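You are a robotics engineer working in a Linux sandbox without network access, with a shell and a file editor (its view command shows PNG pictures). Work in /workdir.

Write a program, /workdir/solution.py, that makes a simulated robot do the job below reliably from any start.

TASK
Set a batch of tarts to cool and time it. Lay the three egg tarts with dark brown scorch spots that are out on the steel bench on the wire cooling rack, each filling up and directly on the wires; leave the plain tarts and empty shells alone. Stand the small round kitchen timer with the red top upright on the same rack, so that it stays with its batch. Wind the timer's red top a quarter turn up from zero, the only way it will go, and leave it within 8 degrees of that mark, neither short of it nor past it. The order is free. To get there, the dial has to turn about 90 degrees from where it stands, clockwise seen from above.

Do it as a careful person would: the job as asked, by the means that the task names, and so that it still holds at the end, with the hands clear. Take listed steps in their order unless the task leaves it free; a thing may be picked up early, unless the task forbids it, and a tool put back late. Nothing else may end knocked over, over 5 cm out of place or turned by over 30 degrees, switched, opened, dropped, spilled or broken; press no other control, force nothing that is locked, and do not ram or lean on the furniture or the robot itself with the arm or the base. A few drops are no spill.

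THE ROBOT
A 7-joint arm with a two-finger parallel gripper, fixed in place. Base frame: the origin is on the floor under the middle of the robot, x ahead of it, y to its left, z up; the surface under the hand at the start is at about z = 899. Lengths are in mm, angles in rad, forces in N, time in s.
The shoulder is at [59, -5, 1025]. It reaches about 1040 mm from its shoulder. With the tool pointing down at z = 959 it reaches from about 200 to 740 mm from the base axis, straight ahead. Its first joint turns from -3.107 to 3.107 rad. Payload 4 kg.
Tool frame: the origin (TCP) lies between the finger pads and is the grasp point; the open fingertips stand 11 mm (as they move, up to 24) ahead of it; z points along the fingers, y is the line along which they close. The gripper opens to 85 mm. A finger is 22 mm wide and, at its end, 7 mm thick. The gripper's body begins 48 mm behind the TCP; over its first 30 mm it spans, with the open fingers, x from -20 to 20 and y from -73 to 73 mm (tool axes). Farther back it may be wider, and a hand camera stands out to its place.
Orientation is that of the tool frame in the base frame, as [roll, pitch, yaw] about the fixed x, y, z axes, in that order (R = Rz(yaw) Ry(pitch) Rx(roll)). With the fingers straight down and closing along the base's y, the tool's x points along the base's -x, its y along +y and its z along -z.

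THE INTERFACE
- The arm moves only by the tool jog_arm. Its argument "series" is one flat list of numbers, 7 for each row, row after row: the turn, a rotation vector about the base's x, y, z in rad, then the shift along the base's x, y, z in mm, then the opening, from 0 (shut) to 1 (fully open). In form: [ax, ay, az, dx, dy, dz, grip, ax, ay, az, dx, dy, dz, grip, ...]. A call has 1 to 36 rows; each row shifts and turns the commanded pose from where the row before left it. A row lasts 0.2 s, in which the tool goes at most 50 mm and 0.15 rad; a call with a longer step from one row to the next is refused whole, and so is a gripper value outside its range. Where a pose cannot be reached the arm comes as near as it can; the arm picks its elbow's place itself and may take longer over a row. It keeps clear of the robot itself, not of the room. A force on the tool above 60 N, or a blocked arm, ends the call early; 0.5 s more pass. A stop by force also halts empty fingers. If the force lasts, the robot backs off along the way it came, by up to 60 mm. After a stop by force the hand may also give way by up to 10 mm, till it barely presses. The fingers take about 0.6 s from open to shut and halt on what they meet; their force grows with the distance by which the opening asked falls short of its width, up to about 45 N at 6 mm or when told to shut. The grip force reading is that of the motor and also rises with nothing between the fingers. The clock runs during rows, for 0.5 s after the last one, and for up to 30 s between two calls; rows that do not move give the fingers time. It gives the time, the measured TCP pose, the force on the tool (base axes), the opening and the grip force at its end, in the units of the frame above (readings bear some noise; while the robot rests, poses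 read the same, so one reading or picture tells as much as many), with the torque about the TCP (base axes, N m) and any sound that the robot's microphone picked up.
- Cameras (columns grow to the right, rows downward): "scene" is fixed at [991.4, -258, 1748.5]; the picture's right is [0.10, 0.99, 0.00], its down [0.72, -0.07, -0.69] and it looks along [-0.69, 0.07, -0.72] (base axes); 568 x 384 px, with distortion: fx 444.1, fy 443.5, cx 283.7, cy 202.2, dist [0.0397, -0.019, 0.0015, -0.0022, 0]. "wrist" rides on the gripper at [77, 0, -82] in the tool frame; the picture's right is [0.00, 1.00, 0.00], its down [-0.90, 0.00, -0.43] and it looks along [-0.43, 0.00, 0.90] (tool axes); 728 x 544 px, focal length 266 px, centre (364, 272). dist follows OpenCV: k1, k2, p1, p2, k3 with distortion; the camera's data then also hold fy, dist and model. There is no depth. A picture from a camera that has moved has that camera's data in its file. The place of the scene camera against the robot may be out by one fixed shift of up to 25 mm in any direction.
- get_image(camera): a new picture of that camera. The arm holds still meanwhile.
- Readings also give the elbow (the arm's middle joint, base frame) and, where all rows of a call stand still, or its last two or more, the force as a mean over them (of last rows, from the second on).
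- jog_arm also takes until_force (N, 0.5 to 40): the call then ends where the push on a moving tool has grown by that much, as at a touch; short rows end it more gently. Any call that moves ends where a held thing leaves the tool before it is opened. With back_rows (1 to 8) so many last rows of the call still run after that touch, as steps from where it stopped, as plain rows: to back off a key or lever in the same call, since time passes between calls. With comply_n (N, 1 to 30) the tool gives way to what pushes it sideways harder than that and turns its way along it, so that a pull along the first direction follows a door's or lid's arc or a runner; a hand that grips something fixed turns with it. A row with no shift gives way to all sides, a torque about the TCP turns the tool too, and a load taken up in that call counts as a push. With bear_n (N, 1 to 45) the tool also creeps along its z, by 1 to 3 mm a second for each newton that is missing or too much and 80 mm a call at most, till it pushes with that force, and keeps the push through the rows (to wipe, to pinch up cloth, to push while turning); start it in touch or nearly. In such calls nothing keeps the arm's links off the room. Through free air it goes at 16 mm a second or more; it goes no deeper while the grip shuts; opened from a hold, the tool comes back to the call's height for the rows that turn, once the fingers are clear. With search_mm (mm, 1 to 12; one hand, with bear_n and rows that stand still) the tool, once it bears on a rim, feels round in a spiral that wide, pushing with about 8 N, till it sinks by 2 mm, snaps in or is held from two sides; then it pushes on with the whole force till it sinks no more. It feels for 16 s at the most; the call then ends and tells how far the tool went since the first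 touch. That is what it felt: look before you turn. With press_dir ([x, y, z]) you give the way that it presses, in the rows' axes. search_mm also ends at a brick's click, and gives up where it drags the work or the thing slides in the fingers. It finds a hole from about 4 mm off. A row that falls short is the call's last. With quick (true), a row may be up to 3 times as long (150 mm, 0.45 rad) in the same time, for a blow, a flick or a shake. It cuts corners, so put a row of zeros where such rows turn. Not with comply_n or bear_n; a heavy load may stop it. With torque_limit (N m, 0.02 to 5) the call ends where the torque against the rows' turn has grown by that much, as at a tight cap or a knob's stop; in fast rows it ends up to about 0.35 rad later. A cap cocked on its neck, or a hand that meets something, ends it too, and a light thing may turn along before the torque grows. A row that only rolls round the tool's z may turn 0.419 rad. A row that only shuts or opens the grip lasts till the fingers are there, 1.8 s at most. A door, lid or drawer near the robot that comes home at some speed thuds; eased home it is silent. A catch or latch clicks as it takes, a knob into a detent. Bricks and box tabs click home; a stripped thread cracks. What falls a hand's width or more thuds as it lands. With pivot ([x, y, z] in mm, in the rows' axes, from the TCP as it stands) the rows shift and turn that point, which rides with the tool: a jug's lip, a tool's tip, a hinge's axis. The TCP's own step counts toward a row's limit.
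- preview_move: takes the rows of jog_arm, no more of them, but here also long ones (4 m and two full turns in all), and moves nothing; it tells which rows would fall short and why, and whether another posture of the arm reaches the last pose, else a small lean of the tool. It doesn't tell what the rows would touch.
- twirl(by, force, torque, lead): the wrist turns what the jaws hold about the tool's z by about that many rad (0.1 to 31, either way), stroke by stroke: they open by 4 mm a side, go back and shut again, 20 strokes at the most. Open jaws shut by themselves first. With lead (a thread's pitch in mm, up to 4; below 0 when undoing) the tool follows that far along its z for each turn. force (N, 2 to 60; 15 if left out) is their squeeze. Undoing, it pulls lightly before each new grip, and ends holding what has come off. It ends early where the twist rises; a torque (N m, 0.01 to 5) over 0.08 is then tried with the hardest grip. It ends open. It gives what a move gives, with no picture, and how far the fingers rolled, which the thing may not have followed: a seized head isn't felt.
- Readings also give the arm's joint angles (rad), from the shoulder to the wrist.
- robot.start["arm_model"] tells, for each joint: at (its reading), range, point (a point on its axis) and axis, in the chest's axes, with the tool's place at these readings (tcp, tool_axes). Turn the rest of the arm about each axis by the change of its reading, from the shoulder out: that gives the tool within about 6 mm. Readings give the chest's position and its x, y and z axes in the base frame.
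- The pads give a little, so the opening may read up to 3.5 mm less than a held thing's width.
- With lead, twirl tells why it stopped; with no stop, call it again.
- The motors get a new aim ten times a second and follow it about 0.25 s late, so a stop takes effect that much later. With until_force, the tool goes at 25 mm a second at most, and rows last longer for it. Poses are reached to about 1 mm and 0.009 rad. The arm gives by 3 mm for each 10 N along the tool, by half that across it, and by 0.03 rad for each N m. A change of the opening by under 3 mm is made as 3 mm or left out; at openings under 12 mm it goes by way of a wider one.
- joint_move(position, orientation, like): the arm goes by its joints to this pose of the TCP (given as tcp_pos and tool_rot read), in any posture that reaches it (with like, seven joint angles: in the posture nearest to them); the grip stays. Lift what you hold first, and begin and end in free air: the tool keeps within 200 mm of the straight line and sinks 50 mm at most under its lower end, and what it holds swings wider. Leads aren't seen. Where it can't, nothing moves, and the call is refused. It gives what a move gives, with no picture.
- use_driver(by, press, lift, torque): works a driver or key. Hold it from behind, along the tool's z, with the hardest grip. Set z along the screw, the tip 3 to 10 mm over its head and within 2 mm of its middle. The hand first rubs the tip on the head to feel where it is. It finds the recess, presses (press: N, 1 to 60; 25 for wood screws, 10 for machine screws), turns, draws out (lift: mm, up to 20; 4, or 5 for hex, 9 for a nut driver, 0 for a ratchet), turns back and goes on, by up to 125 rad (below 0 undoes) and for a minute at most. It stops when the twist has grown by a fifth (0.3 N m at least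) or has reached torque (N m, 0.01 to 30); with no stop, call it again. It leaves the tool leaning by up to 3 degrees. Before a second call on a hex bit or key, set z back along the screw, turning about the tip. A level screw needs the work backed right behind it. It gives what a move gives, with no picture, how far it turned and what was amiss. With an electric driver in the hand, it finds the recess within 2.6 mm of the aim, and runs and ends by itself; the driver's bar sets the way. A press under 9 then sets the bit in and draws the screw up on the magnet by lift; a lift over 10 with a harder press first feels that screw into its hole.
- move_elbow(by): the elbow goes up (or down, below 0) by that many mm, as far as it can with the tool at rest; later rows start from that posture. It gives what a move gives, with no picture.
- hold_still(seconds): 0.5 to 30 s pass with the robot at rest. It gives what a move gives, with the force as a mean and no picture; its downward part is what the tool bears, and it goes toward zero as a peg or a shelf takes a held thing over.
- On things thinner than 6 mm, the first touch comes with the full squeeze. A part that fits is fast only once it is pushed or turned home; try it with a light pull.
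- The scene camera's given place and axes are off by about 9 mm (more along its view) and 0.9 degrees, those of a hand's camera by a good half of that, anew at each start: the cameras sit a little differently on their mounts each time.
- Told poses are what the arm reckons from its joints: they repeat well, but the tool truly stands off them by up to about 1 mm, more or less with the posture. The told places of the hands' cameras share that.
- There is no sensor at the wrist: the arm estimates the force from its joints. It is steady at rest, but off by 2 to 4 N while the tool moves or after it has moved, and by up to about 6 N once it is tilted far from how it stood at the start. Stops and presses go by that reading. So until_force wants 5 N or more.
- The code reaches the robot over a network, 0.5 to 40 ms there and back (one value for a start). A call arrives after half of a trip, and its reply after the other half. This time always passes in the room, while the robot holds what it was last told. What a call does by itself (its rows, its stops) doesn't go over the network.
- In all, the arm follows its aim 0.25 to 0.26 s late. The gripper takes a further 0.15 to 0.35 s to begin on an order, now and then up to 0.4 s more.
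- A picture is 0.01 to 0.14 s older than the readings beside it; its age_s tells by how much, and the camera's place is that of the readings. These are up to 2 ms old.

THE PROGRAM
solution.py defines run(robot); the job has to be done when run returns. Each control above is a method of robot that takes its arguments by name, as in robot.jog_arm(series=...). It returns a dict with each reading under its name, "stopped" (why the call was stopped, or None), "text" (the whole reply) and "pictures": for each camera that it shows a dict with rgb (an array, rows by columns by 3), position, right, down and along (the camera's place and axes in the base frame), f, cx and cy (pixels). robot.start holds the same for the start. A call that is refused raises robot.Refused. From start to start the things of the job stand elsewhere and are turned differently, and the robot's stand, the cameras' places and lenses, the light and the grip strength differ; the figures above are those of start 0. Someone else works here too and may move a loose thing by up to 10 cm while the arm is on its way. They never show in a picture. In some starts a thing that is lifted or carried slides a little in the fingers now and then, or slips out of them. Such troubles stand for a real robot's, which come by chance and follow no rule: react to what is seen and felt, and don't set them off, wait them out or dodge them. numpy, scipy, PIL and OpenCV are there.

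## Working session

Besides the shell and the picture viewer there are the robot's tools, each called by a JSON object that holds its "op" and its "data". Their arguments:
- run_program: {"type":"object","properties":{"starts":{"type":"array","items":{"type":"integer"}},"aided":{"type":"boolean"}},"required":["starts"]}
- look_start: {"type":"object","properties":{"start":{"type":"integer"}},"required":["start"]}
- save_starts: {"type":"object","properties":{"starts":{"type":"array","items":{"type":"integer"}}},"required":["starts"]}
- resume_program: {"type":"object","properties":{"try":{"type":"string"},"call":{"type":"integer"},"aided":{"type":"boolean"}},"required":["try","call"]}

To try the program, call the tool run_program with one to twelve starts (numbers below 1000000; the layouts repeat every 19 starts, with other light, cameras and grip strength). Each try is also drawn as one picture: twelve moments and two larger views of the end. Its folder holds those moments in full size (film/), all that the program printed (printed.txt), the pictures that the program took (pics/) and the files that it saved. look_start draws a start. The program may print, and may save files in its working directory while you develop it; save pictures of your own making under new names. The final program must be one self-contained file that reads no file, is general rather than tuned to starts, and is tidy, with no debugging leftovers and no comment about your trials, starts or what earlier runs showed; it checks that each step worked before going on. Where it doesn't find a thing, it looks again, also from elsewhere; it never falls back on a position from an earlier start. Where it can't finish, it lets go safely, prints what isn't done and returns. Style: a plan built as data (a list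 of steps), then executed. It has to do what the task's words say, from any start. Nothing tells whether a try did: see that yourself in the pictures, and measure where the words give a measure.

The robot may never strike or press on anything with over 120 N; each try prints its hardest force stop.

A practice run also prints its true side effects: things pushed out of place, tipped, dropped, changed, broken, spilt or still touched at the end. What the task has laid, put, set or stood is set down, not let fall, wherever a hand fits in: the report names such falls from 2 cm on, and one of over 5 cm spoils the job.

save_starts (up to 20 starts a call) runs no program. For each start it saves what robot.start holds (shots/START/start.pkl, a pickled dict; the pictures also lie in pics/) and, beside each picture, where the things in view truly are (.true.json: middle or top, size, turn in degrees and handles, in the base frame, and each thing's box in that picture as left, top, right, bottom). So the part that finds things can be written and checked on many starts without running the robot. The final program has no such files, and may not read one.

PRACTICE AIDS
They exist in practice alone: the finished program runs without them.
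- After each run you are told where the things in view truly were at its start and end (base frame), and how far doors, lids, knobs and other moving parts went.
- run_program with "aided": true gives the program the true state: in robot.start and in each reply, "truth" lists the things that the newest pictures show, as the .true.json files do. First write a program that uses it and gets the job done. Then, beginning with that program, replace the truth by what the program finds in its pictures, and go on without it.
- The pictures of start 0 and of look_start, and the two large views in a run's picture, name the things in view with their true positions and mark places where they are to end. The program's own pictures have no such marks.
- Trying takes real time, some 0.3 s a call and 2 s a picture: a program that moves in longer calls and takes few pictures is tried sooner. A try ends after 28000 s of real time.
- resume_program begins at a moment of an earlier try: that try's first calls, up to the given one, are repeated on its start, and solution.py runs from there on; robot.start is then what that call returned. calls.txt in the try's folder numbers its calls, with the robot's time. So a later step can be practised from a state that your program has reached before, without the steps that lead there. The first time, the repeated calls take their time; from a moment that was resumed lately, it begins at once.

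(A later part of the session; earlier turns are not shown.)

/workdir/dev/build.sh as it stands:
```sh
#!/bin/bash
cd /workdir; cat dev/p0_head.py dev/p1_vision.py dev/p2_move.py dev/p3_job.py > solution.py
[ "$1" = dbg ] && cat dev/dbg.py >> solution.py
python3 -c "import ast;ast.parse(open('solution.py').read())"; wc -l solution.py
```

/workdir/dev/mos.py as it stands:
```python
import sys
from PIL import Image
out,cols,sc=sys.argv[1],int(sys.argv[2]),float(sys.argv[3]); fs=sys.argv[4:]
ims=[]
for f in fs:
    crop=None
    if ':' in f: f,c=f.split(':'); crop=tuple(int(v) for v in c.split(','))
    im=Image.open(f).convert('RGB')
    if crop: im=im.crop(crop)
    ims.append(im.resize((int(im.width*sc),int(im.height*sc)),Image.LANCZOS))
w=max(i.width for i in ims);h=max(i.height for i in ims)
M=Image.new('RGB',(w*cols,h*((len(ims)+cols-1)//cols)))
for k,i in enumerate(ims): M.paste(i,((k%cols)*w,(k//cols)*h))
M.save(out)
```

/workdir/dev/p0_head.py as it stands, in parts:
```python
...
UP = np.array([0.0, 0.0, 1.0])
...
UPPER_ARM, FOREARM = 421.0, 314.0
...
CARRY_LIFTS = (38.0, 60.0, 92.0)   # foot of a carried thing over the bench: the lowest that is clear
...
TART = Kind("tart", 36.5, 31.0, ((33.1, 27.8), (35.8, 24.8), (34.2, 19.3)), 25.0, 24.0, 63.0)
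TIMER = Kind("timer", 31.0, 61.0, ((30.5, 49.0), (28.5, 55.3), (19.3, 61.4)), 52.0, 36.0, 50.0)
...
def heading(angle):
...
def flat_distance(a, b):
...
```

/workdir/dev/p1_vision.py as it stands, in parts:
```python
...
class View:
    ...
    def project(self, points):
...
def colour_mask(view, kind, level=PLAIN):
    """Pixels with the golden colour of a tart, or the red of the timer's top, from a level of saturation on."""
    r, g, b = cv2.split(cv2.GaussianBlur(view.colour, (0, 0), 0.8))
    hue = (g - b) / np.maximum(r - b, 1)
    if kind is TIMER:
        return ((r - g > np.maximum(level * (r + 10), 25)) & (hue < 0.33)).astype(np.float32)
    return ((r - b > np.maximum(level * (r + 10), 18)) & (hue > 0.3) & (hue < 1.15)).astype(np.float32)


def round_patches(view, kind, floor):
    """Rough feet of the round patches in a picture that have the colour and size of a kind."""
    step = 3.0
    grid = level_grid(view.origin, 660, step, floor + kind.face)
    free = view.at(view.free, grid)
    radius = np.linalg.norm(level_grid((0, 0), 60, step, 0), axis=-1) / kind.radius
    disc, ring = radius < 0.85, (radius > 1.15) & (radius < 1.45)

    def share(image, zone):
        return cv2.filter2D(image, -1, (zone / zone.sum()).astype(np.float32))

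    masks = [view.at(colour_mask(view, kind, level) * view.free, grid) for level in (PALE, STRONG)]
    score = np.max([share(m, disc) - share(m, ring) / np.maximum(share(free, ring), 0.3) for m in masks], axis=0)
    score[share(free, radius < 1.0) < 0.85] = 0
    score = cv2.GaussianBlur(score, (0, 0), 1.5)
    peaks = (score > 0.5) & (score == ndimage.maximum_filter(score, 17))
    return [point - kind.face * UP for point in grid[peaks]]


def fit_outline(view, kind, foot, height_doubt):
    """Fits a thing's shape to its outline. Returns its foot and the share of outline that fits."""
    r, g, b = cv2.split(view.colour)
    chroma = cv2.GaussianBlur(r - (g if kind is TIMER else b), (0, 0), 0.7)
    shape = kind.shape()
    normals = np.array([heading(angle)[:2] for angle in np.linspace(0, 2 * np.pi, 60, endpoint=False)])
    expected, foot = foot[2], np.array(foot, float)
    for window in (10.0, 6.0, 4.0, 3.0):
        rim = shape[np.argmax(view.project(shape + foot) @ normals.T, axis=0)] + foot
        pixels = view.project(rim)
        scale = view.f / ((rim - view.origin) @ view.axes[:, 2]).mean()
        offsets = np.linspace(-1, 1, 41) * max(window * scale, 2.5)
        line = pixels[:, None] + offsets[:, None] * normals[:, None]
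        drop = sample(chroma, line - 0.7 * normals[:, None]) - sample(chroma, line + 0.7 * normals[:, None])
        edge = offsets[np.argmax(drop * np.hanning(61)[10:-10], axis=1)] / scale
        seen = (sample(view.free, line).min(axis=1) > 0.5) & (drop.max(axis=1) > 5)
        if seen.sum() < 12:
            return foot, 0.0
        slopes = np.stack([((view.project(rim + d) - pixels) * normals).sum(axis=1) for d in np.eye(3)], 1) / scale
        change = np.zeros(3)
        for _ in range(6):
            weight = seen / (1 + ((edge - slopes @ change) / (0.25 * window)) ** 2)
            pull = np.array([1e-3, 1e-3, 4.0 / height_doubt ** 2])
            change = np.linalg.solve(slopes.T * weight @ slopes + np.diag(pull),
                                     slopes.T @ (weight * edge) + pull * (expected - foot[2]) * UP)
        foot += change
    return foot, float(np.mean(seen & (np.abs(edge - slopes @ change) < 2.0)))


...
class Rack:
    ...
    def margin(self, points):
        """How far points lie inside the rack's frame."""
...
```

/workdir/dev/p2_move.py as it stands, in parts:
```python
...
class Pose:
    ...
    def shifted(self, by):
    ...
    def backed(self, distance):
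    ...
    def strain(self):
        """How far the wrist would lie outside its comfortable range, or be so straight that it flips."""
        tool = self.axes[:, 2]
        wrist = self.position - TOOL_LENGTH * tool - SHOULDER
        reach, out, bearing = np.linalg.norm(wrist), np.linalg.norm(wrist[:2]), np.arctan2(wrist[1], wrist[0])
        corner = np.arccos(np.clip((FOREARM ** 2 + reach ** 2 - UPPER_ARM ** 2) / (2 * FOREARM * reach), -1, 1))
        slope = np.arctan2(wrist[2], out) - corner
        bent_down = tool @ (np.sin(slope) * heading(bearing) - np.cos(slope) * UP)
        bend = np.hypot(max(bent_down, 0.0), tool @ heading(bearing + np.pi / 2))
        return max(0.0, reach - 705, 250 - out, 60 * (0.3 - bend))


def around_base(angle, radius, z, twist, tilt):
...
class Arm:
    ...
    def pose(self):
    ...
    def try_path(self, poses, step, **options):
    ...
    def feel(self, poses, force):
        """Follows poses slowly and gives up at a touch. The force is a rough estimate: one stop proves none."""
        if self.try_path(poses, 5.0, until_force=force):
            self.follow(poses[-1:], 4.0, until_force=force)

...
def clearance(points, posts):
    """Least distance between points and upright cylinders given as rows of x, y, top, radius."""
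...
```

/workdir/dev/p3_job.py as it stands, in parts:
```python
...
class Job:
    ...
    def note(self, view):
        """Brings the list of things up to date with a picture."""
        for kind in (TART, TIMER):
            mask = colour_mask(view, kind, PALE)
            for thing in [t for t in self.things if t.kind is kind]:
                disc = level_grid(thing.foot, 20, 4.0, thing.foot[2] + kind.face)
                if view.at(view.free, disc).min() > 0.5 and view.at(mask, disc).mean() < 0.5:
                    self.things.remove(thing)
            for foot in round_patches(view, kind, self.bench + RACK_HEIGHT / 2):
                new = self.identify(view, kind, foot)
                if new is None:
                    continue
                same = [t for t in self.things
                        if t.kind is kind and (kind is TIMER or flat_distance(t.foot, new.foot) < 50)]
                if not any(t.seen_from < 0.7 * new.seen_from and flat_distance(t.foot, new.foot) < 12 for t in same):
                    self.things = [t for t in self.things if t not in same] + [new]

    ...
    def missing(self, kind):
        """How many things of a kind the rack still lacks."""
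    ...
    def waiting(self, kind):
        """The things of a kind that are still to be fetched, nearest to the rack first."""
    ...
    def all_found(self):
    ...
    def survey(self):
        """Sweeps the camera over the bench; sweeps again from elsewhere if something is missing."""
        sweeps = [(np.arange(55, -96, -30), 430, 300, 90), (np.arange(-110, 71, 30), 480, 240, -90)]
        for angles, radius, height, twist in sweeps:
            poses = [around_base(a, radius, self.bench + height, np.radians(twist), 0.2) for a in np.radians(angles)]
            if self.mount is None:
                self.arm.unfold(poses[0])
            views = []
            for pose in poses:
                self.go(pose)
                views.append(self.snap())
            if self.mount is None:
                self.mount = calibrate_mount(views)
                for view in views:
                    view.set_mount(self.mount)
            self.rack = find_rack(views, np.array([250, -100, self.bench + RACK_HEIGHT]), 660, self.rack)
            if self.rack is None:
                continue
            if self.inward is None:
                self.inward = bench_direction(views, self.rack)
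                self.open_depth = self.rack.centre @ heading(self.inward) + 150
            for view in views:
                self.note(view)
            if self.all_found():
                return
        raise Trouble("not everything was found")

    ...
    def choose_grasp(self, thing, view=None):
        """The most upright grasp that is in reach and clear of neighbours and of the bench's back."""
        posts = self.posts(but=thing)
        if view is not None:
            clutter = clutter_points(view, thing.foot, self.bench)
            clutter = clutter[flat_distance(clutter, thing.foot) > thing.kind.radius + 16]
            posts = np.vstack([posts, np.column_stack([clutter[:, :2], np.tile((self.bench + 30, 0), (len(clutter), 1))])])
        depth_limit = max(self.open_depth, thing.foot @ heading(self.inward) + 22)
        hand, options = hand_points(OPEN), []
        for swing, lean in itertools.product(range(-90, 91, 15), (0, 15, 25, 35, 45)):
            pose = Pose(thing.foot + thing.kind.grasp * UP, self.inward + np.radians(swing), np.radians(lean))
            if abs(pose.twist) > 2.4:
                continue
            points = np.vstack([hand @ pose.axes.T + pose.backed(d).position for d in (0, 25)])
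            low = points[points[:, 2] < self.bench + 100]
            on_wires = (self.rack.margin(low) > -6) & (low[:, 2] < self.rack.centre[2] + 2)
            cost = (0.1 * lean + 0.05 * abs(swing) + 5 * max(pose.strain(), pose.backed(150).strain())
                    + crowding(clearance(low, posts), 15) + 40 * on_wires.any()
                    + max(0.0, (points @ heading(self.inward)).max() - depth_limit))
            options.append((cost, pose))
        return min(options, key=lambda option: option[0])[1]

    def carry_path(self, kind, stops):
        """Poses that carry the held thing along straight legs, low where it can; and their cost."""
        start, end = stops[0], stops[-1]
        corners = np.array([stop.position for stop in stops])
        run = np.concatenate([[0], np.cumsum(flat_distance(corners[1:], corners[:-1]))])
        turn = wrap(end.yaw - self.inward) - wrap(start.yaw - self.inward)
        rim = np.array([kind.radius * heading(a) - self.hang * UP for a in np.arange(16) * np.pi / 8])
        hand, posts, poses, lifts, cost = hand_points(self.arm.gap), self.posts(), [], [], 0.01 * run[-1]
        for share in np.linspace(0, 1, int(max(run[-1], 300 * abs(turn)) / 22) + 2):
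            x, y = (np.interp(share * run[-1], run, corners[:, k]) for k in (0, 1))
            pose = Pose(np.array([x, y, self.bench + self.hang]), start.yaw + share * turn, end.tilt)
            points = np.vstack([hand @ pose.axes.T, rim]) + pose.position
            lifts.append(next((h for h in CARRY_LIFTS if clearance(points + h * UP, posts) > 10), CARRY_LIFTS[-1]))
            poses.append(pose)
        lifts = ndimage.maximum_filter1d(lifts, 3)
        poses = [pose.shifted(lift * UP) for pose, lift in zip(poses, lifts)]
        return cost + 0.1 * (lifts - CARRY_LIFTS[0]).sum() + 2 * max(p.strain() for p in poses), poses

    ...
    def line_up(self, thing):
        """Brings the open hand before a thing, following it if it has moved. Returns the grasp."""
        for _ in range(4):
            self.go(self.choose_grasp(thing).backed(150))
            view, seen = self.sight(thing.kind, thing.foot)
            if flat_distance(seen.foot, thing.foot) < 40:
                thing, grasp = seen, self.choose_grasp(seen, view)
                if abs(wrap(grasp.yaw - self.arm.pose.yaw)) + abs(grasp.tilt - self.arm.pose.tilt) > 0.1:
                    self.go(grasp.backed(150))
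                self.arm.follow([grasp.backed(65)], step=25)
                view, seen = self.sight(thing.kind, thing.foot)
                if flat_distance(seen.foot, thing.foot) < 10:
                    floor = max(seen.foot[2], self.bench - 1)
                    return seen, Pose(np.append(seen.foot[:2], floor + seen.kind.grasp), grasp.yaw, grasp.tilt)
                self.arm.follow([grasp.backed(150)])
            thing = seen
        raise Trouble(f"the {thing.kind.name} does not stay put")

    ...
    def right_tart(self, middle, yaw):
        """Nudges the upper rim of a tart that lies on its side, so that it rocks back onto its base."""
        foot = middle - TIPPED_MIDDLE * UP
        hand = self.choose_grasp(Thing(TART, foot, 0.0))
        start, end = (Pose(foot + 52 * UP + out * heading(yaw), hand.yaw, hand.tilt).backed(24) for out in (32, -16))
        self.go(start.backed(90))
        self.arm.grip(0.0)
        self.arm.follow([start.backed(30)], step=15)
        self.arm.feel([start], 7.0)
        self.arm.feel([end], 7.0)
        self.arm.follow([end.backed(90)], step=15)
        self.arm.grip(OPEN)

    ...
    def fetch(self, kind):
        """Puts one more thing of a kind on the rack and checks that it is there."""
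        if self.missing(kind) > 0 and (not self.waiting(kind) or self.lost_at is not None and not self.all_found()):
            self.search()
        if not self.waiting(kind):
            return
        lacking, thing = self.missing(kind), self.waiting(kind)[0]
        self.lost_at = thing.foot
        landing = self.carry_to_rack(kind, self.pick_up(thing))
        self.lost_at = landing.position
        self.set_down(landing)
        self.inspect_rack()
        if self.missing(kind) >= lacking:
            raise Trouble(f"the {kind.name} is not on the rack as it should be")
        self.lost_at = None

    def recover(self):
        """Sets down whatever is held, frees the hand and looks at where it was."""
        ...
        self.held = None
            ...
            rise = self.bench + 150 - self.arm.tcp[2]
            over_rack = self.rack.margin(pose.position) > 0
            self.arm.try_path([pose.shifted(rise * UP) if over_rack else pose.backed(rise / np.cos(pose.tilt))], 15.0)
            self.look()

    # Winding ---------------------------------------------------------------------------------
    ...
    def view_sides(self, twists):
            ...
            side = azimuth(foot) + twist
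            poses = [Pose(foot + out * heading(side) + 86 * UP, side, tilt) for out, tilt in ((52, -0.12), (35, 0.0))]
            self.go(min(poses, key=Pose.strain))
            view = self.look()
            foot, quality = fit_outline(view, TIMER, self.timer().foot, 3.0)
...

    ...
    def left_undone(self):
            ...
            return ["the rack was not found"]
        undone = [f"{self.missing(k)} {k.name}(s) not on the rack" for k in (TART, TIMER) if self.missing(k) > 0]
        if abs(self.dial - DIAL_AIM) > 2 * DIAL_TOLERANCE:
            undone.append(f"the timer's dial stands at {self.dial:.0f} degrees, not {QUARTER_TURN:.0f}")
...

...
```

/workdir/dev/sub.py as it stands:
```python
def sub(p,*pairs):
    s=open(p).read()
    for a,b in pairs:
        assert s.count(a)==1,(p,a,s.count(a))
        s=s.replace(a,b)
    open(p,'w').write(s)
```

```bash
cd /workdir && python3 - <<'E'
import sys; sys.path.insert(0,'dev')
from sub import sub
sub('dev/p1_vision.py',
 ('"""Pixels with the golden colour of a tart, or the red of the timer\'s top, from a level of saturation on."""',
  '"""Pixels as golden as a tart, or as red as the timer\'s top, from a level of saturation on."""'),
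 ('''    score = np.max([share(m, disc) - share(m, ring) / np.maximum(share(free, ring), 0.3) for m in masks], axis=0)
''','''    free_ring = np.maximum(share(free, ring), 0.3)
    score = np.max([share(mask, disc) - share(mask, ring) / free_ring for mask in masks], axis=0)
'''),
 ('''        slopes = np.stack([((view.project(rim + d) - pixels) * normals).sum(axis=1) for d in np.eye(3)], 1) / scale
''','''        slopes = ((view.project(rim + np.eye(3)[:, None]) - pixels) * normals).sum(axis=2).T / scale
'''))
sub('dev/p2_move.py',
 ('''        reach, out, bearing = np.linalg.norm(wrist), np.linalg.norm(wrist[:2]), np.arctan2(wrist[1], wrist[0])
        corner = np.arccos(np.clip((FOREARM ** 2 + reach ** 2 - UPPER_ARM ** 2) / (2 * FOREARM * reach), -1, 1))
        slope = np.arctan2(wrist[2], out) - corner
''','''        reach, out, bearing = np.linalg.norm(wrist), np.linalg.norm(wrist[:2]), np.arctan2(wrist[1], wrist[0])
        cosine = (FOREARM ** 2 + reach ** 2 - UPPER_ARM ** 2) / (2 * FOREARM * reach)
        slope = np.arctan2(wrist[2], out) - np.arccos(np.clip(cosine, -1, 1))
'''),
 ('"""Follows poses slowly and gives up at a touch. The force is a rough estimate: one stop proves none."""',
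  '"""Follows poses slowly and gives up at a touch. The force is a rough estimate, so it tries twice."""'))
sub('dev/p3_job.py',
 ('''                if not any(t.seen_from < 0.7 * new.seen_from and flat_distance(t.foot, new.foot) < 12 for t in same):
''','''                seen_closer = [t for t in same if t.seen_from < 0.7 * new.seen_from]
                if not any(flat_distance(t.foot, new.foot) < 12 for t in seen_closer):
'''),
 ('''            poses = [around_base(a, radius, self.bench + height, np.radians(twist), 0.2) for a in np.radians(angles)]
''','''            poses = [around_base(angle, radius, self.bench + height, np.radians(twist), 0.2)
                     for angle in np.radians(angles)]
'''),
 ('''            posts = np.vstack([posts, np.column_stack([clutter[:, :2], np.tile((self.bench + 30, 0), (len(clutter), 1))])])
''','''            posts = np.vstack([posts, *[(x, y, self.bench + 30, 0) for x, y, _ in clutter]])
'''),
 ('''            lifts.append(next((h for h in CARRY_LIFTS if clearance(points + h * UP, posts) > 10), CARRY_LIFTS[-1]))
''','''            clear = [lift for lift in CARRY_LIFTS[:-1] if clearance(points + lift * UP, posts) > 10]
            lifts.append(min(clear, default=CARRY_LIFTS[-1]))
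'''),
 ('''                    floor = max(seen.foot[2], self.bench - 1)
                    return seen, Pose(np.append(seen.foot[:2], floor + seen.kind.grasp), grasp.yaw, grasp.tilt)
''','''                    height = max(seen.foot[2], self.bench - 1) + seen.kind.grasp
                    return seen, Pose(np.append(seen.foot[:2], height), grasp.yaw, grasp.tilt)
'''),
 ('''        start, end = (Pose(foot + 52 * UP + out * heading(yaw), hand.yaw, hand.tilt).backed(24) for out in (32, -16))
''','''        start, end = (Pose(foot + 52 * UP + out * heading(yaw), hand.yaw, hand.tilt).backed(24)
                      for out in (32, -16))
'''),
 ('''        if self.missing(kind) > 0 and (not self.waiting(kind) or self.lost_at is not None and not self.all_found()):
''','''        something_lost = self.lost_at is not None and not self.all_found()
        if self.missing(kind) > 0 and (something_lost or not self.waiting(kind)):
'''),
 ('''            over_rack = self.rack.margin(pose.position) > 0
            self.arm.try_path([pose.shifted(rise * UP) if over_rack else pose.backed(rise / np.cos(pose.tilt))], 15.0)
''','''            over_rack = self.rack.margin(pose.position) > 0
            clear = pose.shifted(rise * UP) if over_rack else pose.backed(rise / np.cos(pose.tilt))
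            self.arm.try_path([clear], 15.0)
'''),
 ('''            poses = [Pose(foot + out * heading(side) + 86 * UP, side, tilt) for out, tilt in ((52, -0.12), (35, 0.0))]
''','''            poses = [Pose(foot + out * heading(side) + 86 * UP, side, tilt)
                     for out, tilt in ((52, -0.12), (35, 0.0))]
'''),
 ('''        undone = [f"{self.missing(k)} {k.name}(s) not on the rack" for k in (TART, TIMER) if self.missing(k) > 0]
''','''        undone = [f"{self.missing(kind)} {kind.name}(s) not on the rack"
                  for kind in (TART, TIMER) if self.missing(kind) > 0]
'''))
E
dev/build.sh dbg; awk 'length>110{print FILENAME":"FNR": "$0}' dev/p[0-3]*.py
```

```text
1219 solution.py
```

{"op": "run_program", "data": {"starts": [70,71,72,73,74,75,65,3101,3102,3103,3104,3105]}}

```text
start 70: the program ran to its end; ended at 185 s after 120 calls; force stops 0; side effects: none; picture: runs/035_start70/film.png
truly, at the start (base frame, mm): portuguese egg tart middle [413.0, -343.0, 908.0], turned 110.0 degrees; cooling rack top [519.0, -74.0, 910.0], turned 90.0 degrees; portuguese egg tart middle [445.0, -577.0, 908.0], turned 66.0 degrees; portuguese egg tart middle [523.0, 294.0, 908.0], turned 1.0 degrees; kitchen timer middle [607.0, 247.0, 909.0], turned 1.0 degrees; dial middle [607.0, 247.0, 940.0], turned to 0.0 degrees (shut 0.0, open 355.0); cooling rack middle [519.0, -74.0, 901.0], turned 90.0 degrees; pastry tool drawer middle [579.0, 271.0, 750.0], slid to 0.0 (shut 0.0, open 350.0); fork-crimped curry puff middle [815.0, 145.0, 925.0], turned -93.0 degrees; pastry brush middle [727.0, -90.0, 899.0], turned -93.0 degrees
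truly, at the end (base frame, mm): portuguese egg tart middle [578.0, -190.0, 926.0], turned 93.0 degrees; cooling rack top [519.0, -74.0, 910.0], turned 90.0 degrees; portuguese egg tart middle [484.0, -208.0, 926.0], turned 53.0 degrees; portuguese egg tart middle [573.0, 47.0, 926.0], turned 12.0 degrees; kitchen timer middle [573.0, -71.0, 927.0], turned -5.0 degrees; dial middle [573.0, -71.0, 958.0], turned to 93.7 degrees (shut 0.0, open 355.0); cooling rack middle [519.0, -74.0, 901.0], turned 90.0 degrees; pastry brush middle [727.0, -90.0, 899.0], turned -93.0 degrees; egg wash bowl middle [844.0, -53.0, 915.0], turned -93.0 degrees; kitchen scale tare button middle [776.0, -280.0, 911.0], slid to -0.0 (shut 0.0, open 2.0); fork-crimped curry puff middle [815.0, 145.0, 925.0], turned -93.0 degrees
truly, parts that move: dial turns from 0 (shut) to 355 (open) degrees: 0 at the start, 0 to 94.8 on the way, 93.7 at the end; pastry tool drawer slides from 0 (shut) to 350 (open) mm: 0 at the start, 0 to 0 on the way, 0 at the end; stationery drawer slides from 0 (shut) to 350 (open) mm: 0 at the start, 0 to 0 on the way, 0 at the end; kitchen scale tare button slides from 0 (shut) to 2 (open) mm: -0 at the start, -0 to -0 on the way, -0 at the end; mini oven door turns from 0 (shut) to 88 (open) degrees: -0 at the start, -0 to -0 on the way, -0 at the end
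Done; the dial reads 94 degrees.
J |q3| 0.81 |q5| 0.46 q6 0.68..1.92 |q7| 2.20 q4 1.88

start 71: the program ran to its end; ended at 200 s after 125 calls; force stops 0; side effects: none; picture: runs/035_start71/film.png
truly, at the start (base frame, mm): portuguese egg tart middle [404.0, -349.0, 918.0], turned -92.0 degrees; cooling rack top [405.0, -57.0, 920.0], turned -94.0 degrees; portuguese egg tart middle [355.0, -509.0, 918.0], turned 170.0 degrees; portuguese egg tart middle [351.0, 284.0, 918.0], turned 19.0 degrees; kitchen timer middle [531.0, 235.0, 920.0], turned -3.0 degrees; dial middle [531.0, 235.0, 950.0], turned to 0.0 degrees (shut 0.0, open 355.0); cooling rack middle [405.0, -57.0, 911.0], turned -94.0 degrees; pastry brush middle [611.0, -48.0, 909.0], turned -94.0 degrees; kitchen scale tare button middle [657.0, -240.0, 921.0], slid to -0.0 (shut 0.0, open 2.0); tongs middle [562.0, -384.0, 917.0], turned -94.0 degrees; egg wash bowl middle [728.0, -14.0, 925.0], turned -94.0 degrees
truly, at the end (base frame, mm): portuguese egg tart middle [449.0, -181.0, 936.0], turned -107.0 degrees; cooling rack top [405.0, -57.0, 920.0], turned -94.0 degrees; portuguese egg tart middle [354.0, -117.0, 936.0], turned 147.0 degrees; portuguese egg tart middle [468.0, 54.0, 936.0], turned 16.0 degrees; kitchen timer middle [459.0, -63.0, 938.0], turned -39.0 degrees; dial middle [459.0, -63.0, 968.0], turned to 89.5 degrees (shut 0.0, open 355.0); cooling rack middle [405.0, -57.0, 911.0], turned -94.0 degrees; pastry brush middle [611.0, -48.0, 909.0], turned -94.0 degrees; kitchen scale tare button middle [657.0, -240.0, 921.0], slid to -0.0 (shut 0.0, open 2.0); egg wash bowl middle [728.0, -14.0, 925.0], turned -94.0 degrees
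truly, parts that move: dial turns from 0 (shut) to 355 (open) degrees: 0 at the start, 0 to 90.9 on the way, 89.5 at the end; kitchen scale tare button slides from 0 (shut) to 2 (open) mm: -0 at the start, -0 to -0 on the way, -0 at the end; mini oven temperature dial turns from 0 (shut) to 270 (open) degrees: 0 at the start, 0 to 0 on the way, 0 at the end; mini oven timer dial turns from 0 (shut) to 270 (open) degrees: 0 at the start, 0 to 0 on the way, 0 at the end; stationery drawer slides from 0 (shut) to 350 (open) mm: 0 at the start, 0 to 0 on the way, 0 at the end; pastry tool drawer slides from 0 (shut) to 350 (open) mm: 0 at the start, 0 to 0 on the way, 0 at the end
Done; the dial reads 90 degrees.
J |q3| 0.85 |q5| 0.93 q6 0.46..1.92 |q7| 2.28 q4 2.29

start 72: the program ran to its end; ended at 1433 s after 807 calls; force stops 0; side effects: portuguese tart on the floor; portuguese tart on the floor; portuguese tart was dropped, not set down; portuguese tart was dropped, not set down; picture: runs/035_start72/film.png
truly, at the start (base frame, mm): portuguese egg tart middle [39.0, -636.0, 915.0], turned 155.0 degrees; cooling rack top [324.0, -361.0, 918.0], turned -134.0 degrees; portuguese egg tart middle [205.0, -614.0, 915.0], turned -170.0 degrees; portuguese egg tart middle [484.0, -40.0, 915.0], turned 140.0 degrees; kitchen timer middle [699.0, -165.0, 917.0], turned 66.0 degrees; dial middle [699.0, -165.0, 947.0], turned to 0.0 degrees (shut 0.0, open 355.0); cooling rack middle [324.0, -361.0, 909.0], turned -134.0 degrees
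truly, at the end (base frame, mm): cooling rack top [324.0, -362.0, 917.0], turned -134.0 degrees; portuguese egg tart middle [290.0, -480.0, 933.0], turned 171.0 degrees; kitchen timer middle [369.0, -391.0, 935.0], turned -24.0 degrees; dial middle [369.0, -391.0, 965.0], turned to 92.1 degrees (shut 0.0, open 355.0); cooling rack middle [324.0, -362.0, 908.0], turned -134.0 degrees; pastry brush middle [487.0, -488.0, 906.0], turned -134.0 degrees; kitchen scale tare button middle [398.0, -664.0, 919.0], slid to -0.0 (shut 0.0, open 2.0); egg wash bowl middle [599.0, -538.0, 923.0], turned -134.0 degrees
truly, parts that move: dial turns from 0 (shut) to 355 (open) degrees: 0 at the start, 0 to 93.8 on the way, 92.1 at the end; mini oven temperature dial turns from 0 (shut) to 270 (open) degrees: 0 at the start, 0 to 0 on the way, 0 at the end; mini oven timer dial turns from 0 (shut) to 270 (open) degrees: 0 at the start, 0 to 0 on the way, 0 at the end; kitchen scale tare button slides from 0 (shut) to 2 (open) mm: -0 at the start, -0 to -0 on the way, -0 at the end; stationery drawer slides from 0 (shut) to 350 (open) mm: 0 at the start, 0 to 0 on the way, 0 at the end; pastry tool drawer slides from 0 (shut) to 350 (open) mm: 0 at the start, 0 to 0 on the way, 0 at the end; mini oven door turns from 0 (shut) to 88 (open) degrees: -0 at the start, -0 to -0 on the way, -0 at the end
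put a tart on the rack: the tart has moved
put a tart on the rack: the tart is not on the rack as it should be
put a tart on the rack: not everything was found
put a tart on the rack: not everything was found
put a tart on the rack: not everything was found
put a tart on the rack: not everything was found
put a tart on the rack: not everything was found
put a tart on the rack: the tart is not on the rack as it should be
put a tart on the rack: not everything was found
put a tart on the rack: not everything was found
put a tart on the rack: not everything was found
put a tart on the rack: not everything was found
put a tart on the rack: not everything was found
put a tart on the rack: not everything was found
put a tart on the rack: not everything was found
wind the timer: the timer is not on the rack
wind the timer: the timer is not on the rack
wind the timer: the timer is not on the rack
put a tart on the rack: not everything was found
put a tart on the rack: not everything was found
put a tart on the rack: not everything was found
put a tart on the rack: not everything was found
put a tart on the rack: not everything was found
put a tart on the rack: not everything was found
put a tart on the rack: not everything was found
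put a tart on the rack: not everything was found
NOT DONE: 2 tart(s) not on the rack
J |q3| 1.65 |q5| 1.59 q6 0.64..1.96 |q7| 2.57 q4 2.24

start 73: the program ran to its end; ended at 198 s after 129 calls; force stops 0; side effects: none; picture: runs/035_start73/film.png
truly, at the start (base frame, mm): portuguese egg tart middle [29.0, -681.0, 912.0], turned 82.0 degrees; cooling rack top [279.0, -316.0, 915.0], turned -113.0 degrees; portuguese egg tart middle [75.0, -568.0, 912.0], turned 172.0 degrees; portuguese egg tart middle [478.0, 22.0, 912.0], turned 165.0 degrees; kitchen timer middle [712.0, -88.0, 914.0], turned 42.0 degrees; dial middle [712.0, -88.0, 945.0], turned to 0.0 degrees (shut 0.0, open 355.0); cooling rack middle [279.0, -316.0, 906.0], turned -113.0 degrees; pastry tool drawer middle [560.0, -69.0, 755.0], slid to 0.0 (shut 0.0, open 350.0); mini oven temperature dial middle [806.0, -80.0, 1090.0], turned to 0.0 degrees (shut 0.0, open 270.0)
truly, at the end (base frame, mm): portuguese egg tart middle [213.0, -359.0, 930.0], turned 66.0 degrees; cooling rack top [279.0, -316.0, 915.0], turned -113.0 degrees; portuguese egg tart middle [282.0, -448.0, 930.0], turned 147.0 degrees; portuguese egg tart middle [376.0, -232.0, 930.0], turned 164.0 degrees; kitchen timer middle [327.0, -339.0, 932.0], turned -1.0 degrees; dial middle [327.0, -339.0, 963.0], turned to 93.8 degrees (shut 0.0, open 355.0); cooling rack middle [279.0, -316.0, 906.0], turned -113.0 degrees; pastry brush middle [524.0, -439.0, 904.0], turned -128.0 degrees; kitchen scale tare button middle [454.0, -623.0, 916.0], slid to -0.0 (shut 0.0, open 2.0)
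truly, parts that move: dial turns from 0 (shut) to 355 (open) degrees: 0 at the start, 0 to 94.9 on the way, 93.8 at the end; pastry tool drawer slides from 0 (shut) to 350 (open) mm: 0 at the start, 0 to 0 on the way, 0 at the end; mini oven temperature dial turns from 0 (shut) to 270 (open) degrees: 0 at the start, 0 to 0 on the way, 0 at the end; mini oven timer dial turns from 0 (shut) to 270 (open) degrees: 0 at the start, 0 to 0 on the way, 0 at the end; kitchen scale tare button slides from 0 (shut) to 2 (open) mm: -0 at the start, -0 to -0 on the way, -0 at the end; mini oven door turns from 0 (shut) to 88 (open) degrees: -0 at the start, -0 to -0 on the way, -0 at the end
Done; the dial reads 94 degrees.
J |q3| 1.70 |q5| 1.46 q6 0.45..1.91 |q7| 2.24 q4 2.35

start 74: the program ran to its end; ended at 210 s after 132 calls; force stops 0; side effects: none; picture: runs/035_start74/film.png
truly, at the start (base frame, mm): portuguese egg tart middle [387.0, -410.0, 911.0], turned 177.0 degrees; cooling rack top [525.0, -78.0, 914.0], turned -96.0 degrees; portuguese egg tart middle [407.0, -568.0, 911.0], turned -36.0 degrees; portuguese egg tart middle [453.0, 258.0, 911.0], turned 86.0 degrees; kitchen timer middle [453.0, 364.0, 913.0], turned 176.0 degrees; dial middle [453.0, 364.0, 943.0], turned to 0.0 degrees (shut 0.0, open 355.0); cooling rack middle [525.0, -78.0, 905.0], turned -96.0 degrees
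truly, at the end (base frame, mm): portuguese egg tart middle [567.0, -196.0, 929.0], turned 162.0 degrees; cooling rack top [525.0, -78.0, 914.0], turned -96.0 degrees; portuguese egg tart middle [471.0, -205.0, 929.0], turned -57.0 degrees; portuguese egg tart middle [587.0, 39.0, 929.0], turned 142.0 degrees; kitchen timer middle [579.0, -78.0, 931.0], turned 164.0 degrees; dial middle [579.0, -78.0, 961.0], turned to 91.0 degrees (shut 0.0, open 355.0); cooling rack middle [525.0, -78.0, 905.0], turned -96.0 degrees; pastry brush middle [731.0, -76.0, 903.0], turned -96.0 degrees; kitchen scale tare button middle [772.0, -268.0, 915.0], slid to -0.0 (shut 0.0, open 2.0); egg wash bowl middle [849.0, -44.0, 919.0], turned -96.0 degrees
truly, parts that move: dial turns from 0 (shut) to 355 (open) degrees: 0 at the start, 0 to 92.3 on the way, 91 at the end; mini oven timer dial turns from 0 (shut) to 270 (open) degrees: 0 at the start, 0 to 0 on the way, 0 at the end; pastry tool drawer slides from 0 (shut) to 350 (open) mm: 0 at the start, 0 to 0 on the way, 0 at the end; kitchen scale tare button slides from 0 (shut) to 2 (open) mm: -0 at the start, -0 to -0 on the way, -0 at the end
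Done; the dial reads 91 degrees.
J |q3| 1.20 |q5| 0.67 q6 0.72..1.91 |q7| 2.37 q4 1.92

start 75: the program ran to its end; ended at 199 s after 120 calls; force stops 0; side effects: none; picture: runs/035_start75/film.png
truly, at the start (base frame, mm): portuguese egg tart middle [33.0, -655.0, 910.0], turned -131.0 degrees; cooling rack top [341.0, -352.0, 913.0], turned 46.0 degrees; portuguese egg tart middle [198.0, -673.0, 910.0], turned 118.0 degrees; portuguese egg tart middle [645.0, -53.0, 910.0], turned 46.0 degrees; kitchen timer middle [703.0, -289.0, 912.0], turned -172.0 degrees; dial middle [703.0, -289.0, 942.0], turned to 0.0 degrees (shut 0.0, open 355.0); cooling rack middle [341.0, -352.0, 904.0], turned 46.0 degrees
truly, at the end (base frame, mm): portuguese egg tart middle [222.0, -423.0, 928.0], turned -150.0 degrees; cooling rack top [341.0, -352.0, 913.0], turned 46.0 degrees; portuguese egg tart middle [303.0, -477.0, 928.0], turned 118.0 degrees; portuguese egg tart middle [465.0, -301.0, 928.0], turned 58.0 degrees; kitchen timer middle [381.0, -384.0, 930.0], turned 175.0 degrees; dial middle [381.0, -384.0, 960.0], turned to 93.6 degrees (shut 0.0, open 355.0); cooling rack middle [341.0, -352.0, 904.0], turned 46.0 degrees; pastry brush middle [521.0, -560.0, 902.0], turned -139.0 degrees
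truly, parts that move: dial turns from 0 (shut) to 355 (open) degrees: 0 at the start, 0 to 95.2 on the way, 93.6 at the end; stationery drawer slides from 0 (shut) to 350 (open) mm: 0 at the start, 0 to 0 on the way, 0 at the end; kitchen scale tare button slides from 0 (shut) to 2 (open) mm: -0 at the start, -0 to -0 on the way, -0 at the end; four-tart box lid turns from 0 (shut) to 115 (open) degrees: 98 at the start, 98 to 98 on the way, 98 at the end; mini oven timer dial turns from 0 (shut) to 270 (open) degrees: 0 at the start, 0 to 0 on the way, 0 at the end; mini oven door turns from 0 (shut) to 88 (open) degrees: -0 at the start, -0 to -0 on the way, -0 at the end
Done; the dial reads 94 degrees.
J |q3| 1.28 |q5| 1.88 q6 -0.28..1.92 |q7| 2.28 q4 2.29

start 65: the program ran to its end; ended at 201 s after 122 calls; force stops 0; side effects: none; picture: runs/035_start65/film.png
truly, at the start (base frame, mm): portuguese egg tart middle [152.0, -617.0, 914.0], turned -143.0 degrees; cooling rack top [342.0, -268.0, 917.0], turned -135.0 degrees; portuguese egg tart middle [20.0, -667.0, 914.0], turned -67.0 degrees; portuguese egg tart middle [651.0, -188.0, 914.0], turned 72.0 degrees; kitchen timer middle [544.0, 6.0, 916.0], turned 95.0 degrees; dial middle [544.0, 6.0, 946.0], turned to 0.0 degrees (shut 0.0, open 355.0); cooling rack middle [342.0, -268.0, 908.0], turned -135.0 degrees; pastry brush middle [475.0, -471.0, 906.0], turned -136.0 degrees; tongs middle [212.0, -686.0, 914.0], turned -136.0 degrees; stationery drawer middle [215.0, -528.0, 756.0], slid to 0.0 (shut 0.0, open 350.0); kitchen scale tare button middle [380.0, -643.0, 918.0], slid to -0.0 (shut 0.0, open 2.0)
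truly, at the end (base frame, mm): portuguese egg tart middle [297.0, -391.0, 932.0], turned -127.0 degrees; cooling rack top [342.0, -268.0, 917.0], turned -135.0 degrees; portuguese egg tart middle [269.0, -281.0, 932.0], turned -74.0 degrees; portuguese egg tart middle [468.0, -227.0, 932.0], turned 75.0 degrees; kitchen timer middle [383.0, -306.0, 934.0], turned 91.0 degrees; dial middle [383.0, -306.0, 964.0], turned to 88.2 degrees (shut 0.0, open 355.0); cooling rack middle [342.0, -268.0, 908.0], turned -135.0 degrees; pastry brush middle [475.0, -471.0, 906.0], turned -136.0 degrees; fork-crimped curry puff middle [700.0, -361.0, 931.0], turned -136.0 degrees; egg wash bowl middle [585.0, -525.0, 922.0], turned -136.0 degrees
truly, parts that move: dial turns from 0 (shut) to 355 (open) degrees: 0 at the start, 0 to 89.5 on the way, 88.2 at the end; stationery drawer slides from 0 (shut) to 350 (open) mm: 0 at the start, 0 to 0 on the way, 0 at the end; kitchen scale tare button slides from 0 (shut) to 2 (open) mm: -0 at the start, -0 to -0 on the way, -0 at the end; mini oven timer dial turns from 0 (shut) to 270 (open) degrees: 0 at the start, 0 to 0 on the way, 0 at the end; mini oven door turns from 0 (shut) to 88 (open) degrees: -0 at the start, -0 to -0 on the way, -0 at the end
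Done; the dial reads 88 degrees.
J |q3| 0.89 |q5| 2.28 q6 0.28..1.91 |q7| 2.67 q4 2.38

start 3101: the program ran to its end; ended at 201 s after 130 calls; force stops 0; side effects: none; picture: runs/035_start3101/film.png
truly, at the start (base frame, mm): portuguese egg tart middle [395.0, -588.0, 922.0], turned -134.0 degrees; cooling rack top [465.0, -103.0, 924.0], turned -98.0 degrees; portuguese egg tart middle [449.0, -381.0, 922.0], turned -65.0 degrees; portuguese egg tart middle [443.0, 313.0, 922.0], turned 73.0 degrees; kitchen timer middle [621.0, 201.0, 923.0], turned -24.0 degrees; dial middle [621.0, 201.0, 954.0], turned to 0.0 degrees (shut 0.0, open 355.0); cooling rack middle [465.0, -103.0, 915.0], turned -98.0 degrees
truly, at the end (base frame, mm): portuguese egg tart middle [406.0, -232.0, 940.0], turned -149.0 degrees; cooling rack top [465.0, -104.0, 924.0], turned -98.0 degrees; portuguese egg tart middle [502.0, -227.0, 940.0], turned -84.0 degrees; portuguese egg tart middle [534.0, 7.0, 940.0], turned 94.0 degrees; kitchen timer middle [513.0, -109.0, 941.0], turned -41.0 degrees; dial middle [513.0, -109.0, 972.0], turned to 94.0 degrees (shut 0.0, open 355.0); cooling rack middle [465.0, -104.0, 915.0], turned -98.0 degrees; pastry brush middle [691.0, -101.0, 913.0], turned -93.0 degrees; kitchen scale tare button middle [739.0, -292.0, 925.0], slid to -0.0 (shut 0.0, open 2.0); egg wash bowl middle [808.0, -65.0, 929.0], turned -93.0 degrees
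truly, parts that move: dial turns from 0 (shut) to 355 (open) degrees: 0 at the start, 0 to 95.4 on the way, 94 at the end; mini oven temperature dial turns from 0 (shut) to 270 (open) degrees: 0 at the start, 0 to 0 on the way, 0 at the end; mini oven timer dial turns from 0 (shut) to 270 (open) degrees: 0 at the start, 0 to 0 on the way, 0 at the end; kitchen scale tare button slides from 0 (shut) to 2 (open) mm: -0 at the start, -0 to -0 on the way, -0 at the end; stationery drawer slides from 0 (shut) to 350 (open) mm: 0 at the start, 0 to 0 on the way, 0 at the end; mini oven door turns from 0 (shut) to 88 (open) degrees: -0 at the start, -0 to -0 on the way, -0 at the end
put a timer on the rack: the timer is no longer there
Done; the dial reads 94 degrees.
J |q3| 0.81 |q5| 1.24 q6 0.46..1.91 |q7| 2.19 q4 2.02

start 3102: the program ran to its end; ended at 198 s after 121 calls; force stops 0; side effects: none; picture: runs/035_start3102/film.png
truly, at the start (base frame, mm): portuguese egg tart middle [420.0, -319.0, 911.0], turned -13.0 degrees; cooling rack top [427.0, 28.0, 914.0], turned -108.0 degrees; portuguese egg tart middle [305.0, -410.0, 911.0], turned -73.0 degrees; portuguese egg tart middle [522.0, 412.0, 911.0], turned -146.0 degrees; kitchen timer middle [413.0, 412.0, 913.0], turned 99.0 degrees; dial middle [413.0, 412.0, 944.0], turned to 0.0 degrees (shut 0.0, open 355.0); cooling rack middle [427.0, 28.0, 905.0], turned -108.0 degrees; pastry brush middle [700.0, -27.0, 903.0], turned -97.0 degrees; stationery drawer middle [477.0, -229.0, 753.0], slid to 0.0 (shut 0.0, open 350.0)
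truly, at the end (base frame, mm): portuguese egg tart middle [442.0, -100.0, 929.0], turned -21.0 degrees; cooling rack top [427.0, 28.0, 914.0], turned -108.0 degrees; portuguese egg tart middle [344.0, -86.0, 929.0], turned -83.0 degrees; portuguese egg tart middle [515.0, 124.0, 929.0], turned -110.0 degrees; kitchen timer middle [475.0, 13.0, 931.0], turned 108.0 degrees; dial middle [475.0, 13.0, 962.0], turned to 93.9 degrees (shut 0.0, open 355.0); cooling rack middle [427.0, 28.0, 905.0], turned -108.0 degrees; pastry brush middle [700.0, -27.0, 903.0], turned -97.0 degrees
truly, parts that move: dial turns from 0 (shut) to 355 (open) degrees: 0 at the start, 0 to 95 on the way, 93.9 at the end; stationery drawer slides from 0 (shut) to 350 (open) mm: 0 at the start, 0 to 0 on the way, 0 at the end; mini oven timer dial turns from 0 (shut) to 270 (open) degrees: 0 at the start, 0 to 0 on the way, 0 at the end; kitchen scale tare button slides from 0 (shut) to 2 (open) mm: -0 at the start, -0 to -0 on the way, -0 at the end
Done; the dial reads 94 degrees.
J |q3| 0.81 |q5| 0.46 q6 0.68..1.91 |q7| 2.25 q4 2.12

start 3103: the program ran to its end; ended at 195 s after 119 calls; force stops 0; side effects: none; picture: runs/035_start3103/film.png
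truly, at the start (base frame, mm): portuguese egg tart middle [12.0, -656.0, 919.0], turned -165.0 degrees; cooling rack top [268.0, -338.0, 922.0], turned -137.0 degrees; portuguese egg tart middle [163.0, -799.0, 919.0], turned 130.0 degrees; portuguese egg tart middle [562.0, 1.0, 919.0], turned 13.0 degrees; kitchen timer middle [573.0, -149.0, 921.0], turned -32.0 degrees; dial middle [573.0, -149.0, 951.0], turned to 0.0 degrees (shut 0.0, open 355.0); cooling rack middle [268.0, -338.0, 913.0], turned -137.0 degrees; pastry brush middle [424.0, -472.0, 911.0], turned -137.0 degrees
truly, at the end (base frame, mm): portuguese egg tart middle [220.0, -458.0, 937.0], turned 151.0 degrees; cooling rack top [268.0, -338.0, 922.0], turned -137.0 degrees; portuguese egg tart middle [145.0, -401.0, 937.0], turned 143.0 degrees; portuguese egg tart middle [393.0, -297.0, 937.0], turned 17.0 degrees; kitchen timer middle [306.0, -376.0, 939.0], turned -48.0 degrees; dial middle [306.0, -376.0, 969.0], turned to 89.6 degrees (shut 0.0, open 355.0); cooling rack middle [268.0, -338.0, 913.0], turned -137.0 degrees; pastry brush middle [424.0, -472.0, 911.0], turned -137.0 degrees; kitchen scale tare button middle [328.0, -644.0, 923.0], slid to -0.0 (shut 0.0, open 2.0); egg wash bowl middle [534.0, -527.0, 927.0], turned -137.0 degrees
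truly, parts that move: dial turns from 0 (shut) to 355 (open) degrees: 0 at the start, 0 to 90.7 on the way, 89.6 at the end; mini oven temperature dial turns from 0 (shut) to 270 (open) degrees: 0 at the start, 0 to 0 on the way, 0 at the end; mini oven timer dial turns from 0 (shut) to 270 (open) degrees: 0 at the start, 0 to 0 on the way, 0 at the end; kitchen scale tare button slides from 0 (shut) to 2 (open) mm: -0 at the start, -0 to -0 on the way, -0 at the end; four-tart box lid turns from 0 (shut) to 115 (open) degrees: 98 at the start, 98 to 98 on the way, 98 at the end
Done; the dial reads 90 degrees.
J |q3| 1.09 |q5| 1.22 q6 0.73..1.92 |q7| 2.32 q4 2.26

start 3104: the program ran to its end; ended at 199 s after 120 calls; force stops 0; side effects: none; picture: runs/035_start3104/film.png
truly, at the start (base frame, mm): portuguese egg tart middle [224.0, -648.0, 911.0], turned -70.0 degrees; cooling rack top [372.0, -365.0, 914.0], turned -129.0 degrees; portuguese egg tart middle [60.0, -703.0, 911.0], turned -73.0 degrees; portuguese egg tart middle [524.0, -86.0, 911.0], turned 58.0 degrees; kitchen timer middle [854.0, -114.0, 913.0], turned -172.0 degrees; dial middle [854.0, -114.0, 943.0], turned to 0.0 degrees (shut 0.0, open 355.0); cooling rack middle [372.0, -365.0, 905.0], turned -129.0 degrees
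truly, at the end (base frame, mm): portuguese egg tart middle [343.0, -490.0, 929.0], turned -91.0 degrees; cooling rack top [372.0, -365.0, 914.0], turned -129.0 degrees; portuguese egg tart middle [258.0, -442.0, 929.0], turned -84.0 degrees; portuguese egg tart middle [491.0, -306.0, 929.0], turned 63.0 degrees; kitchen timer middle [416.0, -397.0, 931.0], turned 132.0 degrees; dial middle [416.0, -397.0, 961.0], turned to 92.0 degrees (shut 0.0, open 355.0); cooling rack middle [372.0, -365.0, 905.0], turned -129.0 degrees; pastry brush middle [545.0, -477.0, 903.0], turned -129.0 degrees; kitchen scale tare button middle [473.0, -660.0, 915.0], slid to -0.0 (shut 0.0, open 2.0); egg wash bowl middle [661.0, -517.0, 919.0], turned -129.0 degrees
truly, parts that move: dial turns from 0 (shut) to 355 (open) degrees: 0 at the start, 0 to 93.4 on the way, 92 at the end; mini oven temperature dial turns from 0 (shut) to 270 (open) degrees: 0 at the start, 0 to 0 on the way, 0 at the end; mini oven timer dial turns from 0 (shut) to 270 (open) degrees: 0 at the start, 0 to 0 on the way, 0 at the end; kitchen scale tare button slides from 0 (shut) to 2 (open) mm: -0 at the start, -0 to -0 on the way, -0 at the end; mini oven door turns from 0 (shut) to 88 (open) degrees: -0 at the start, -0 to -0 on the way, -0 at the end
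Done; the dial reads 92 degrees.
J |q3| 0.87 |q5| 0.58 q6 0.45..1.92 |q7| 2.20 q4 1.93

start 3105: the program ran to its end; ended at 209 s after 131 calls; force stops 0; side effects: none; picture: runs/035_start3105/film.png
truly, at the start (base frame, mm): portuguese egg tart middle [152.0, -617.0, 914.0], turned -143.0 degrees; cooling rack top [342.0, -268.0, 917.0], turned -135.0 degrees; portuguese egg tart middle [20.0, -667.0, 914.0], turned -67.0 degrees; portuguese egg tart middle [651.0, -188.0, 914.0], turned 72.0 degrees; kitchen timer middle [544.0, 6.0, 916.0], turned 95.0 degrees; dial middle [544.0, 6.0, 946.0], turned to 0.0 degrees (shut 0.0, open 355.0); cooling rack middle [342.0, -268.0, 908.0], turned -135.0 degrees; pastry brush middle [475.0, -471.0, 906.0], turned -136.0 degrees; tongs middle [212.0, -686.0, 914.0], turned -136.0 degrees
truly, at the end (base frame, mm): portuguese egg tart middle [298.0, -393.0, 932.0], turned -140.0 degrees; cooling rack top [342.0, -268.0, 917.0], turned -135.0 degrees; portuguese egg tart middle [218.0, -337.0, 932.0], turned -85.0 degrees; portuguese egg tart middle [466.0, -229.0, 932.0], turned 76.0 degrees; kitchen timer middle [380.0, -308.0, 934.0], turned 95.0 degrees; dial middle [380.0, -308.0, 964.0], turned to 90.5 degrees (shut 0.0, open 355.0); cooling rack middle [342.0, -268.0, 908.0], turned -135.0 degrees; pastry brush middle [475.0, -471.0, 906.0], turned -136.0 degrees; egg wash bowl middle [585.0, -525.0, 922.0], turned -136.0 degrees; fork-crimped curry puff middle [700.0, -361.0, 931.0], turned -136.0 degrees
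truly, parts that move: dial turns from 0 (shut) to 355 (open) degrees: 0 at the start, 0 to 91.8 on the way, 90.5 at the end; mini oven temperature dial turns from 0 (shut) to 270 (open) degrees: 0 at the start, 0 to 0 on the way, 0 at the end; mini oven timer dial turns from 0 (shut) to 270 (open) degrees: 0 at the start, 0 to 0 on the way, 0 at the end; kitchen scale tare button slides from 0 (shut) to 2 (open) mm: -0 at the start, -0 to -0 on the way, -0 at the end; mini oven door turns from 0 (shut) to 88 (open) degrees: -0 at the start, -0 to -0 on the way, -0 at the end
put a timer on the rack: the timer has moved
Done; the dial reads 91 degrees.
J |q3| 0.92 |q5| 2.29 q6 0.26..1.93 |q7| 2.68 q4 2.40
```

```bash
cd /workdir && head -32 runs/035_start72/dbg.txt | cut -c1-220; ls runs/035_start72/pics/*.png | head -20 | xargs -n1 basename | tr '\n' ' '; python3 dev/mos.py /tmp/m.png 3 0.55 $(ls runs/035_start72/pics/*wrist.png | head -7 | tail -6)
```

```text
  20.4    . calibrate_mount  -> [-3.3  0.2  2. ] 
  20.4    . find_rack  -> R[ 330.8 -357.7  917. ] -43.6 
  20.4    . bench_direction  -> -0.77 
  20.4    . survey () -> None (tart[487.1 -39.1 899. ], timer[ 705.9 -164.4  899. ], tart[  41.9 -640.4  899. ], tart[ 204.6 -616.9  899. ])
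  20.4 find the rack, the tarts and the timer: done
  29.4    . line_up (tart[ 204.6 -616.9  899. ]) -> (tart[ 205.  -615.7  902.6], P[ 205.  -615.7  926.6] y-44 t25 s0) bench 903.1
  33.2    . fit tart [-0.1  0.4 -1.2] q0.88
  35.2    . grip (63.00) -> None gap 63.6 sq 3.9 at [ 204.3 -615.1  929. ]
  40.1    . choose_way (tart, 0.44) -> (path9 zmax0, P[ 289.2 -481.   947. ] y-65 t25 s0) bench 903.1
  42.7    . rack_has_moved  -> False 
  46.7    . grip (85.00) -> None gap 85.2 sq 0.1 at [ 289.4 -480.4  944.7]
  53.3    . find_rack  -> R[ 236.8 -369.1  921.1] -137.0 
  53.3    . inspect_rack () -> None (timer[ 705.9 -164.4  899. ], tart[  43.9 -638.4  903.1], tart[ 292.7 -482.8  921.1], tart[483.8 -47.1 903.1])
  53.3 put a tart on the rack: done
  60.0    . line_up (tart[  43.9 -638.4  903.1]) -> (tart[  39.6 -637.7  900.6], P[  39.6 -637.7  925. ] y-44 t15 s0) bench 902.0
  63.9    . fit tart [0. 0. 0.] q0.00
  63.9 put a tart on the rack: the tart has moved
  65.5    . grip (85.00) -> None gap 85.2 sq 0.0 at [  38.4 -637.7  925.3]
  71.0    . line_up (tart[ 138.6 -621.8  900.8]) -> (tart[ 138.8 -620.7  900.2], P[ 138.8 -620.7  924.4] y-44 t15 s0) bench 901.4
  74.8    . fit tart [-0.2  0.4  0.5] q0.83
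  76.8    . grip (63.00) -> None gap 62.4 sq 4.2 at [ 137.5 -621.6  925.9]
  81.7    . choose_way (tart, 0.26) -> (path17 zmax0, P[ 116.1 -320.3  943.9] y-110 t15 s0) bench 901.4
  85.8    . rack_has_moved  -> False 
  89.0    ?  heard: thud [-0.707, 0.04, 0.569, 2.239, 0.211, 0.674, -0.799]
  89.8    ?  heard: thud [-0.707, 0.04, 0.569, 2.239, 0.211, 0.674, -0.799]
  89.8    . grip (85.00) -> None gap 85.2 sq 0.2 at [ 116.7 -320.4  942.5]
  93.7    . find_rack  -> R[ 236.8 -369.1  919.4] -137.0 
  93.7    . inspect_rack () -> None (timer[ 705.9 -164.4  899. ], tart[483.8 -47.1 903.1], tart[ 286.8 -486.   919.8])
  93.7 put a tart on the rack: the tart is not on the rack as it should be
  95.7    . grip (85.00) -> None gap 85.2 sq 0.1 at [ 237.1 -369.3 1194.2]
 105.1    . find_tipped_tart  -> None 
 128.4    . find_rack  -> R[ 332.4 -355.7  919.4] -43.4 
000_scene.png 000_wrist.png 005_wrist.png 007_wrist.png 010_wrist.png 012_wrist.png 015_wrist.png 017_wrist.png 020_wrist.png 022_wrist.png 026_wrist.png 034_wrist.png 043_wrist.png 046_wrist.png 048_wrist.png 052_wrist.png 056_wrist.png 059_wrist.png 061_wrist.png 065_wrist.png 
```

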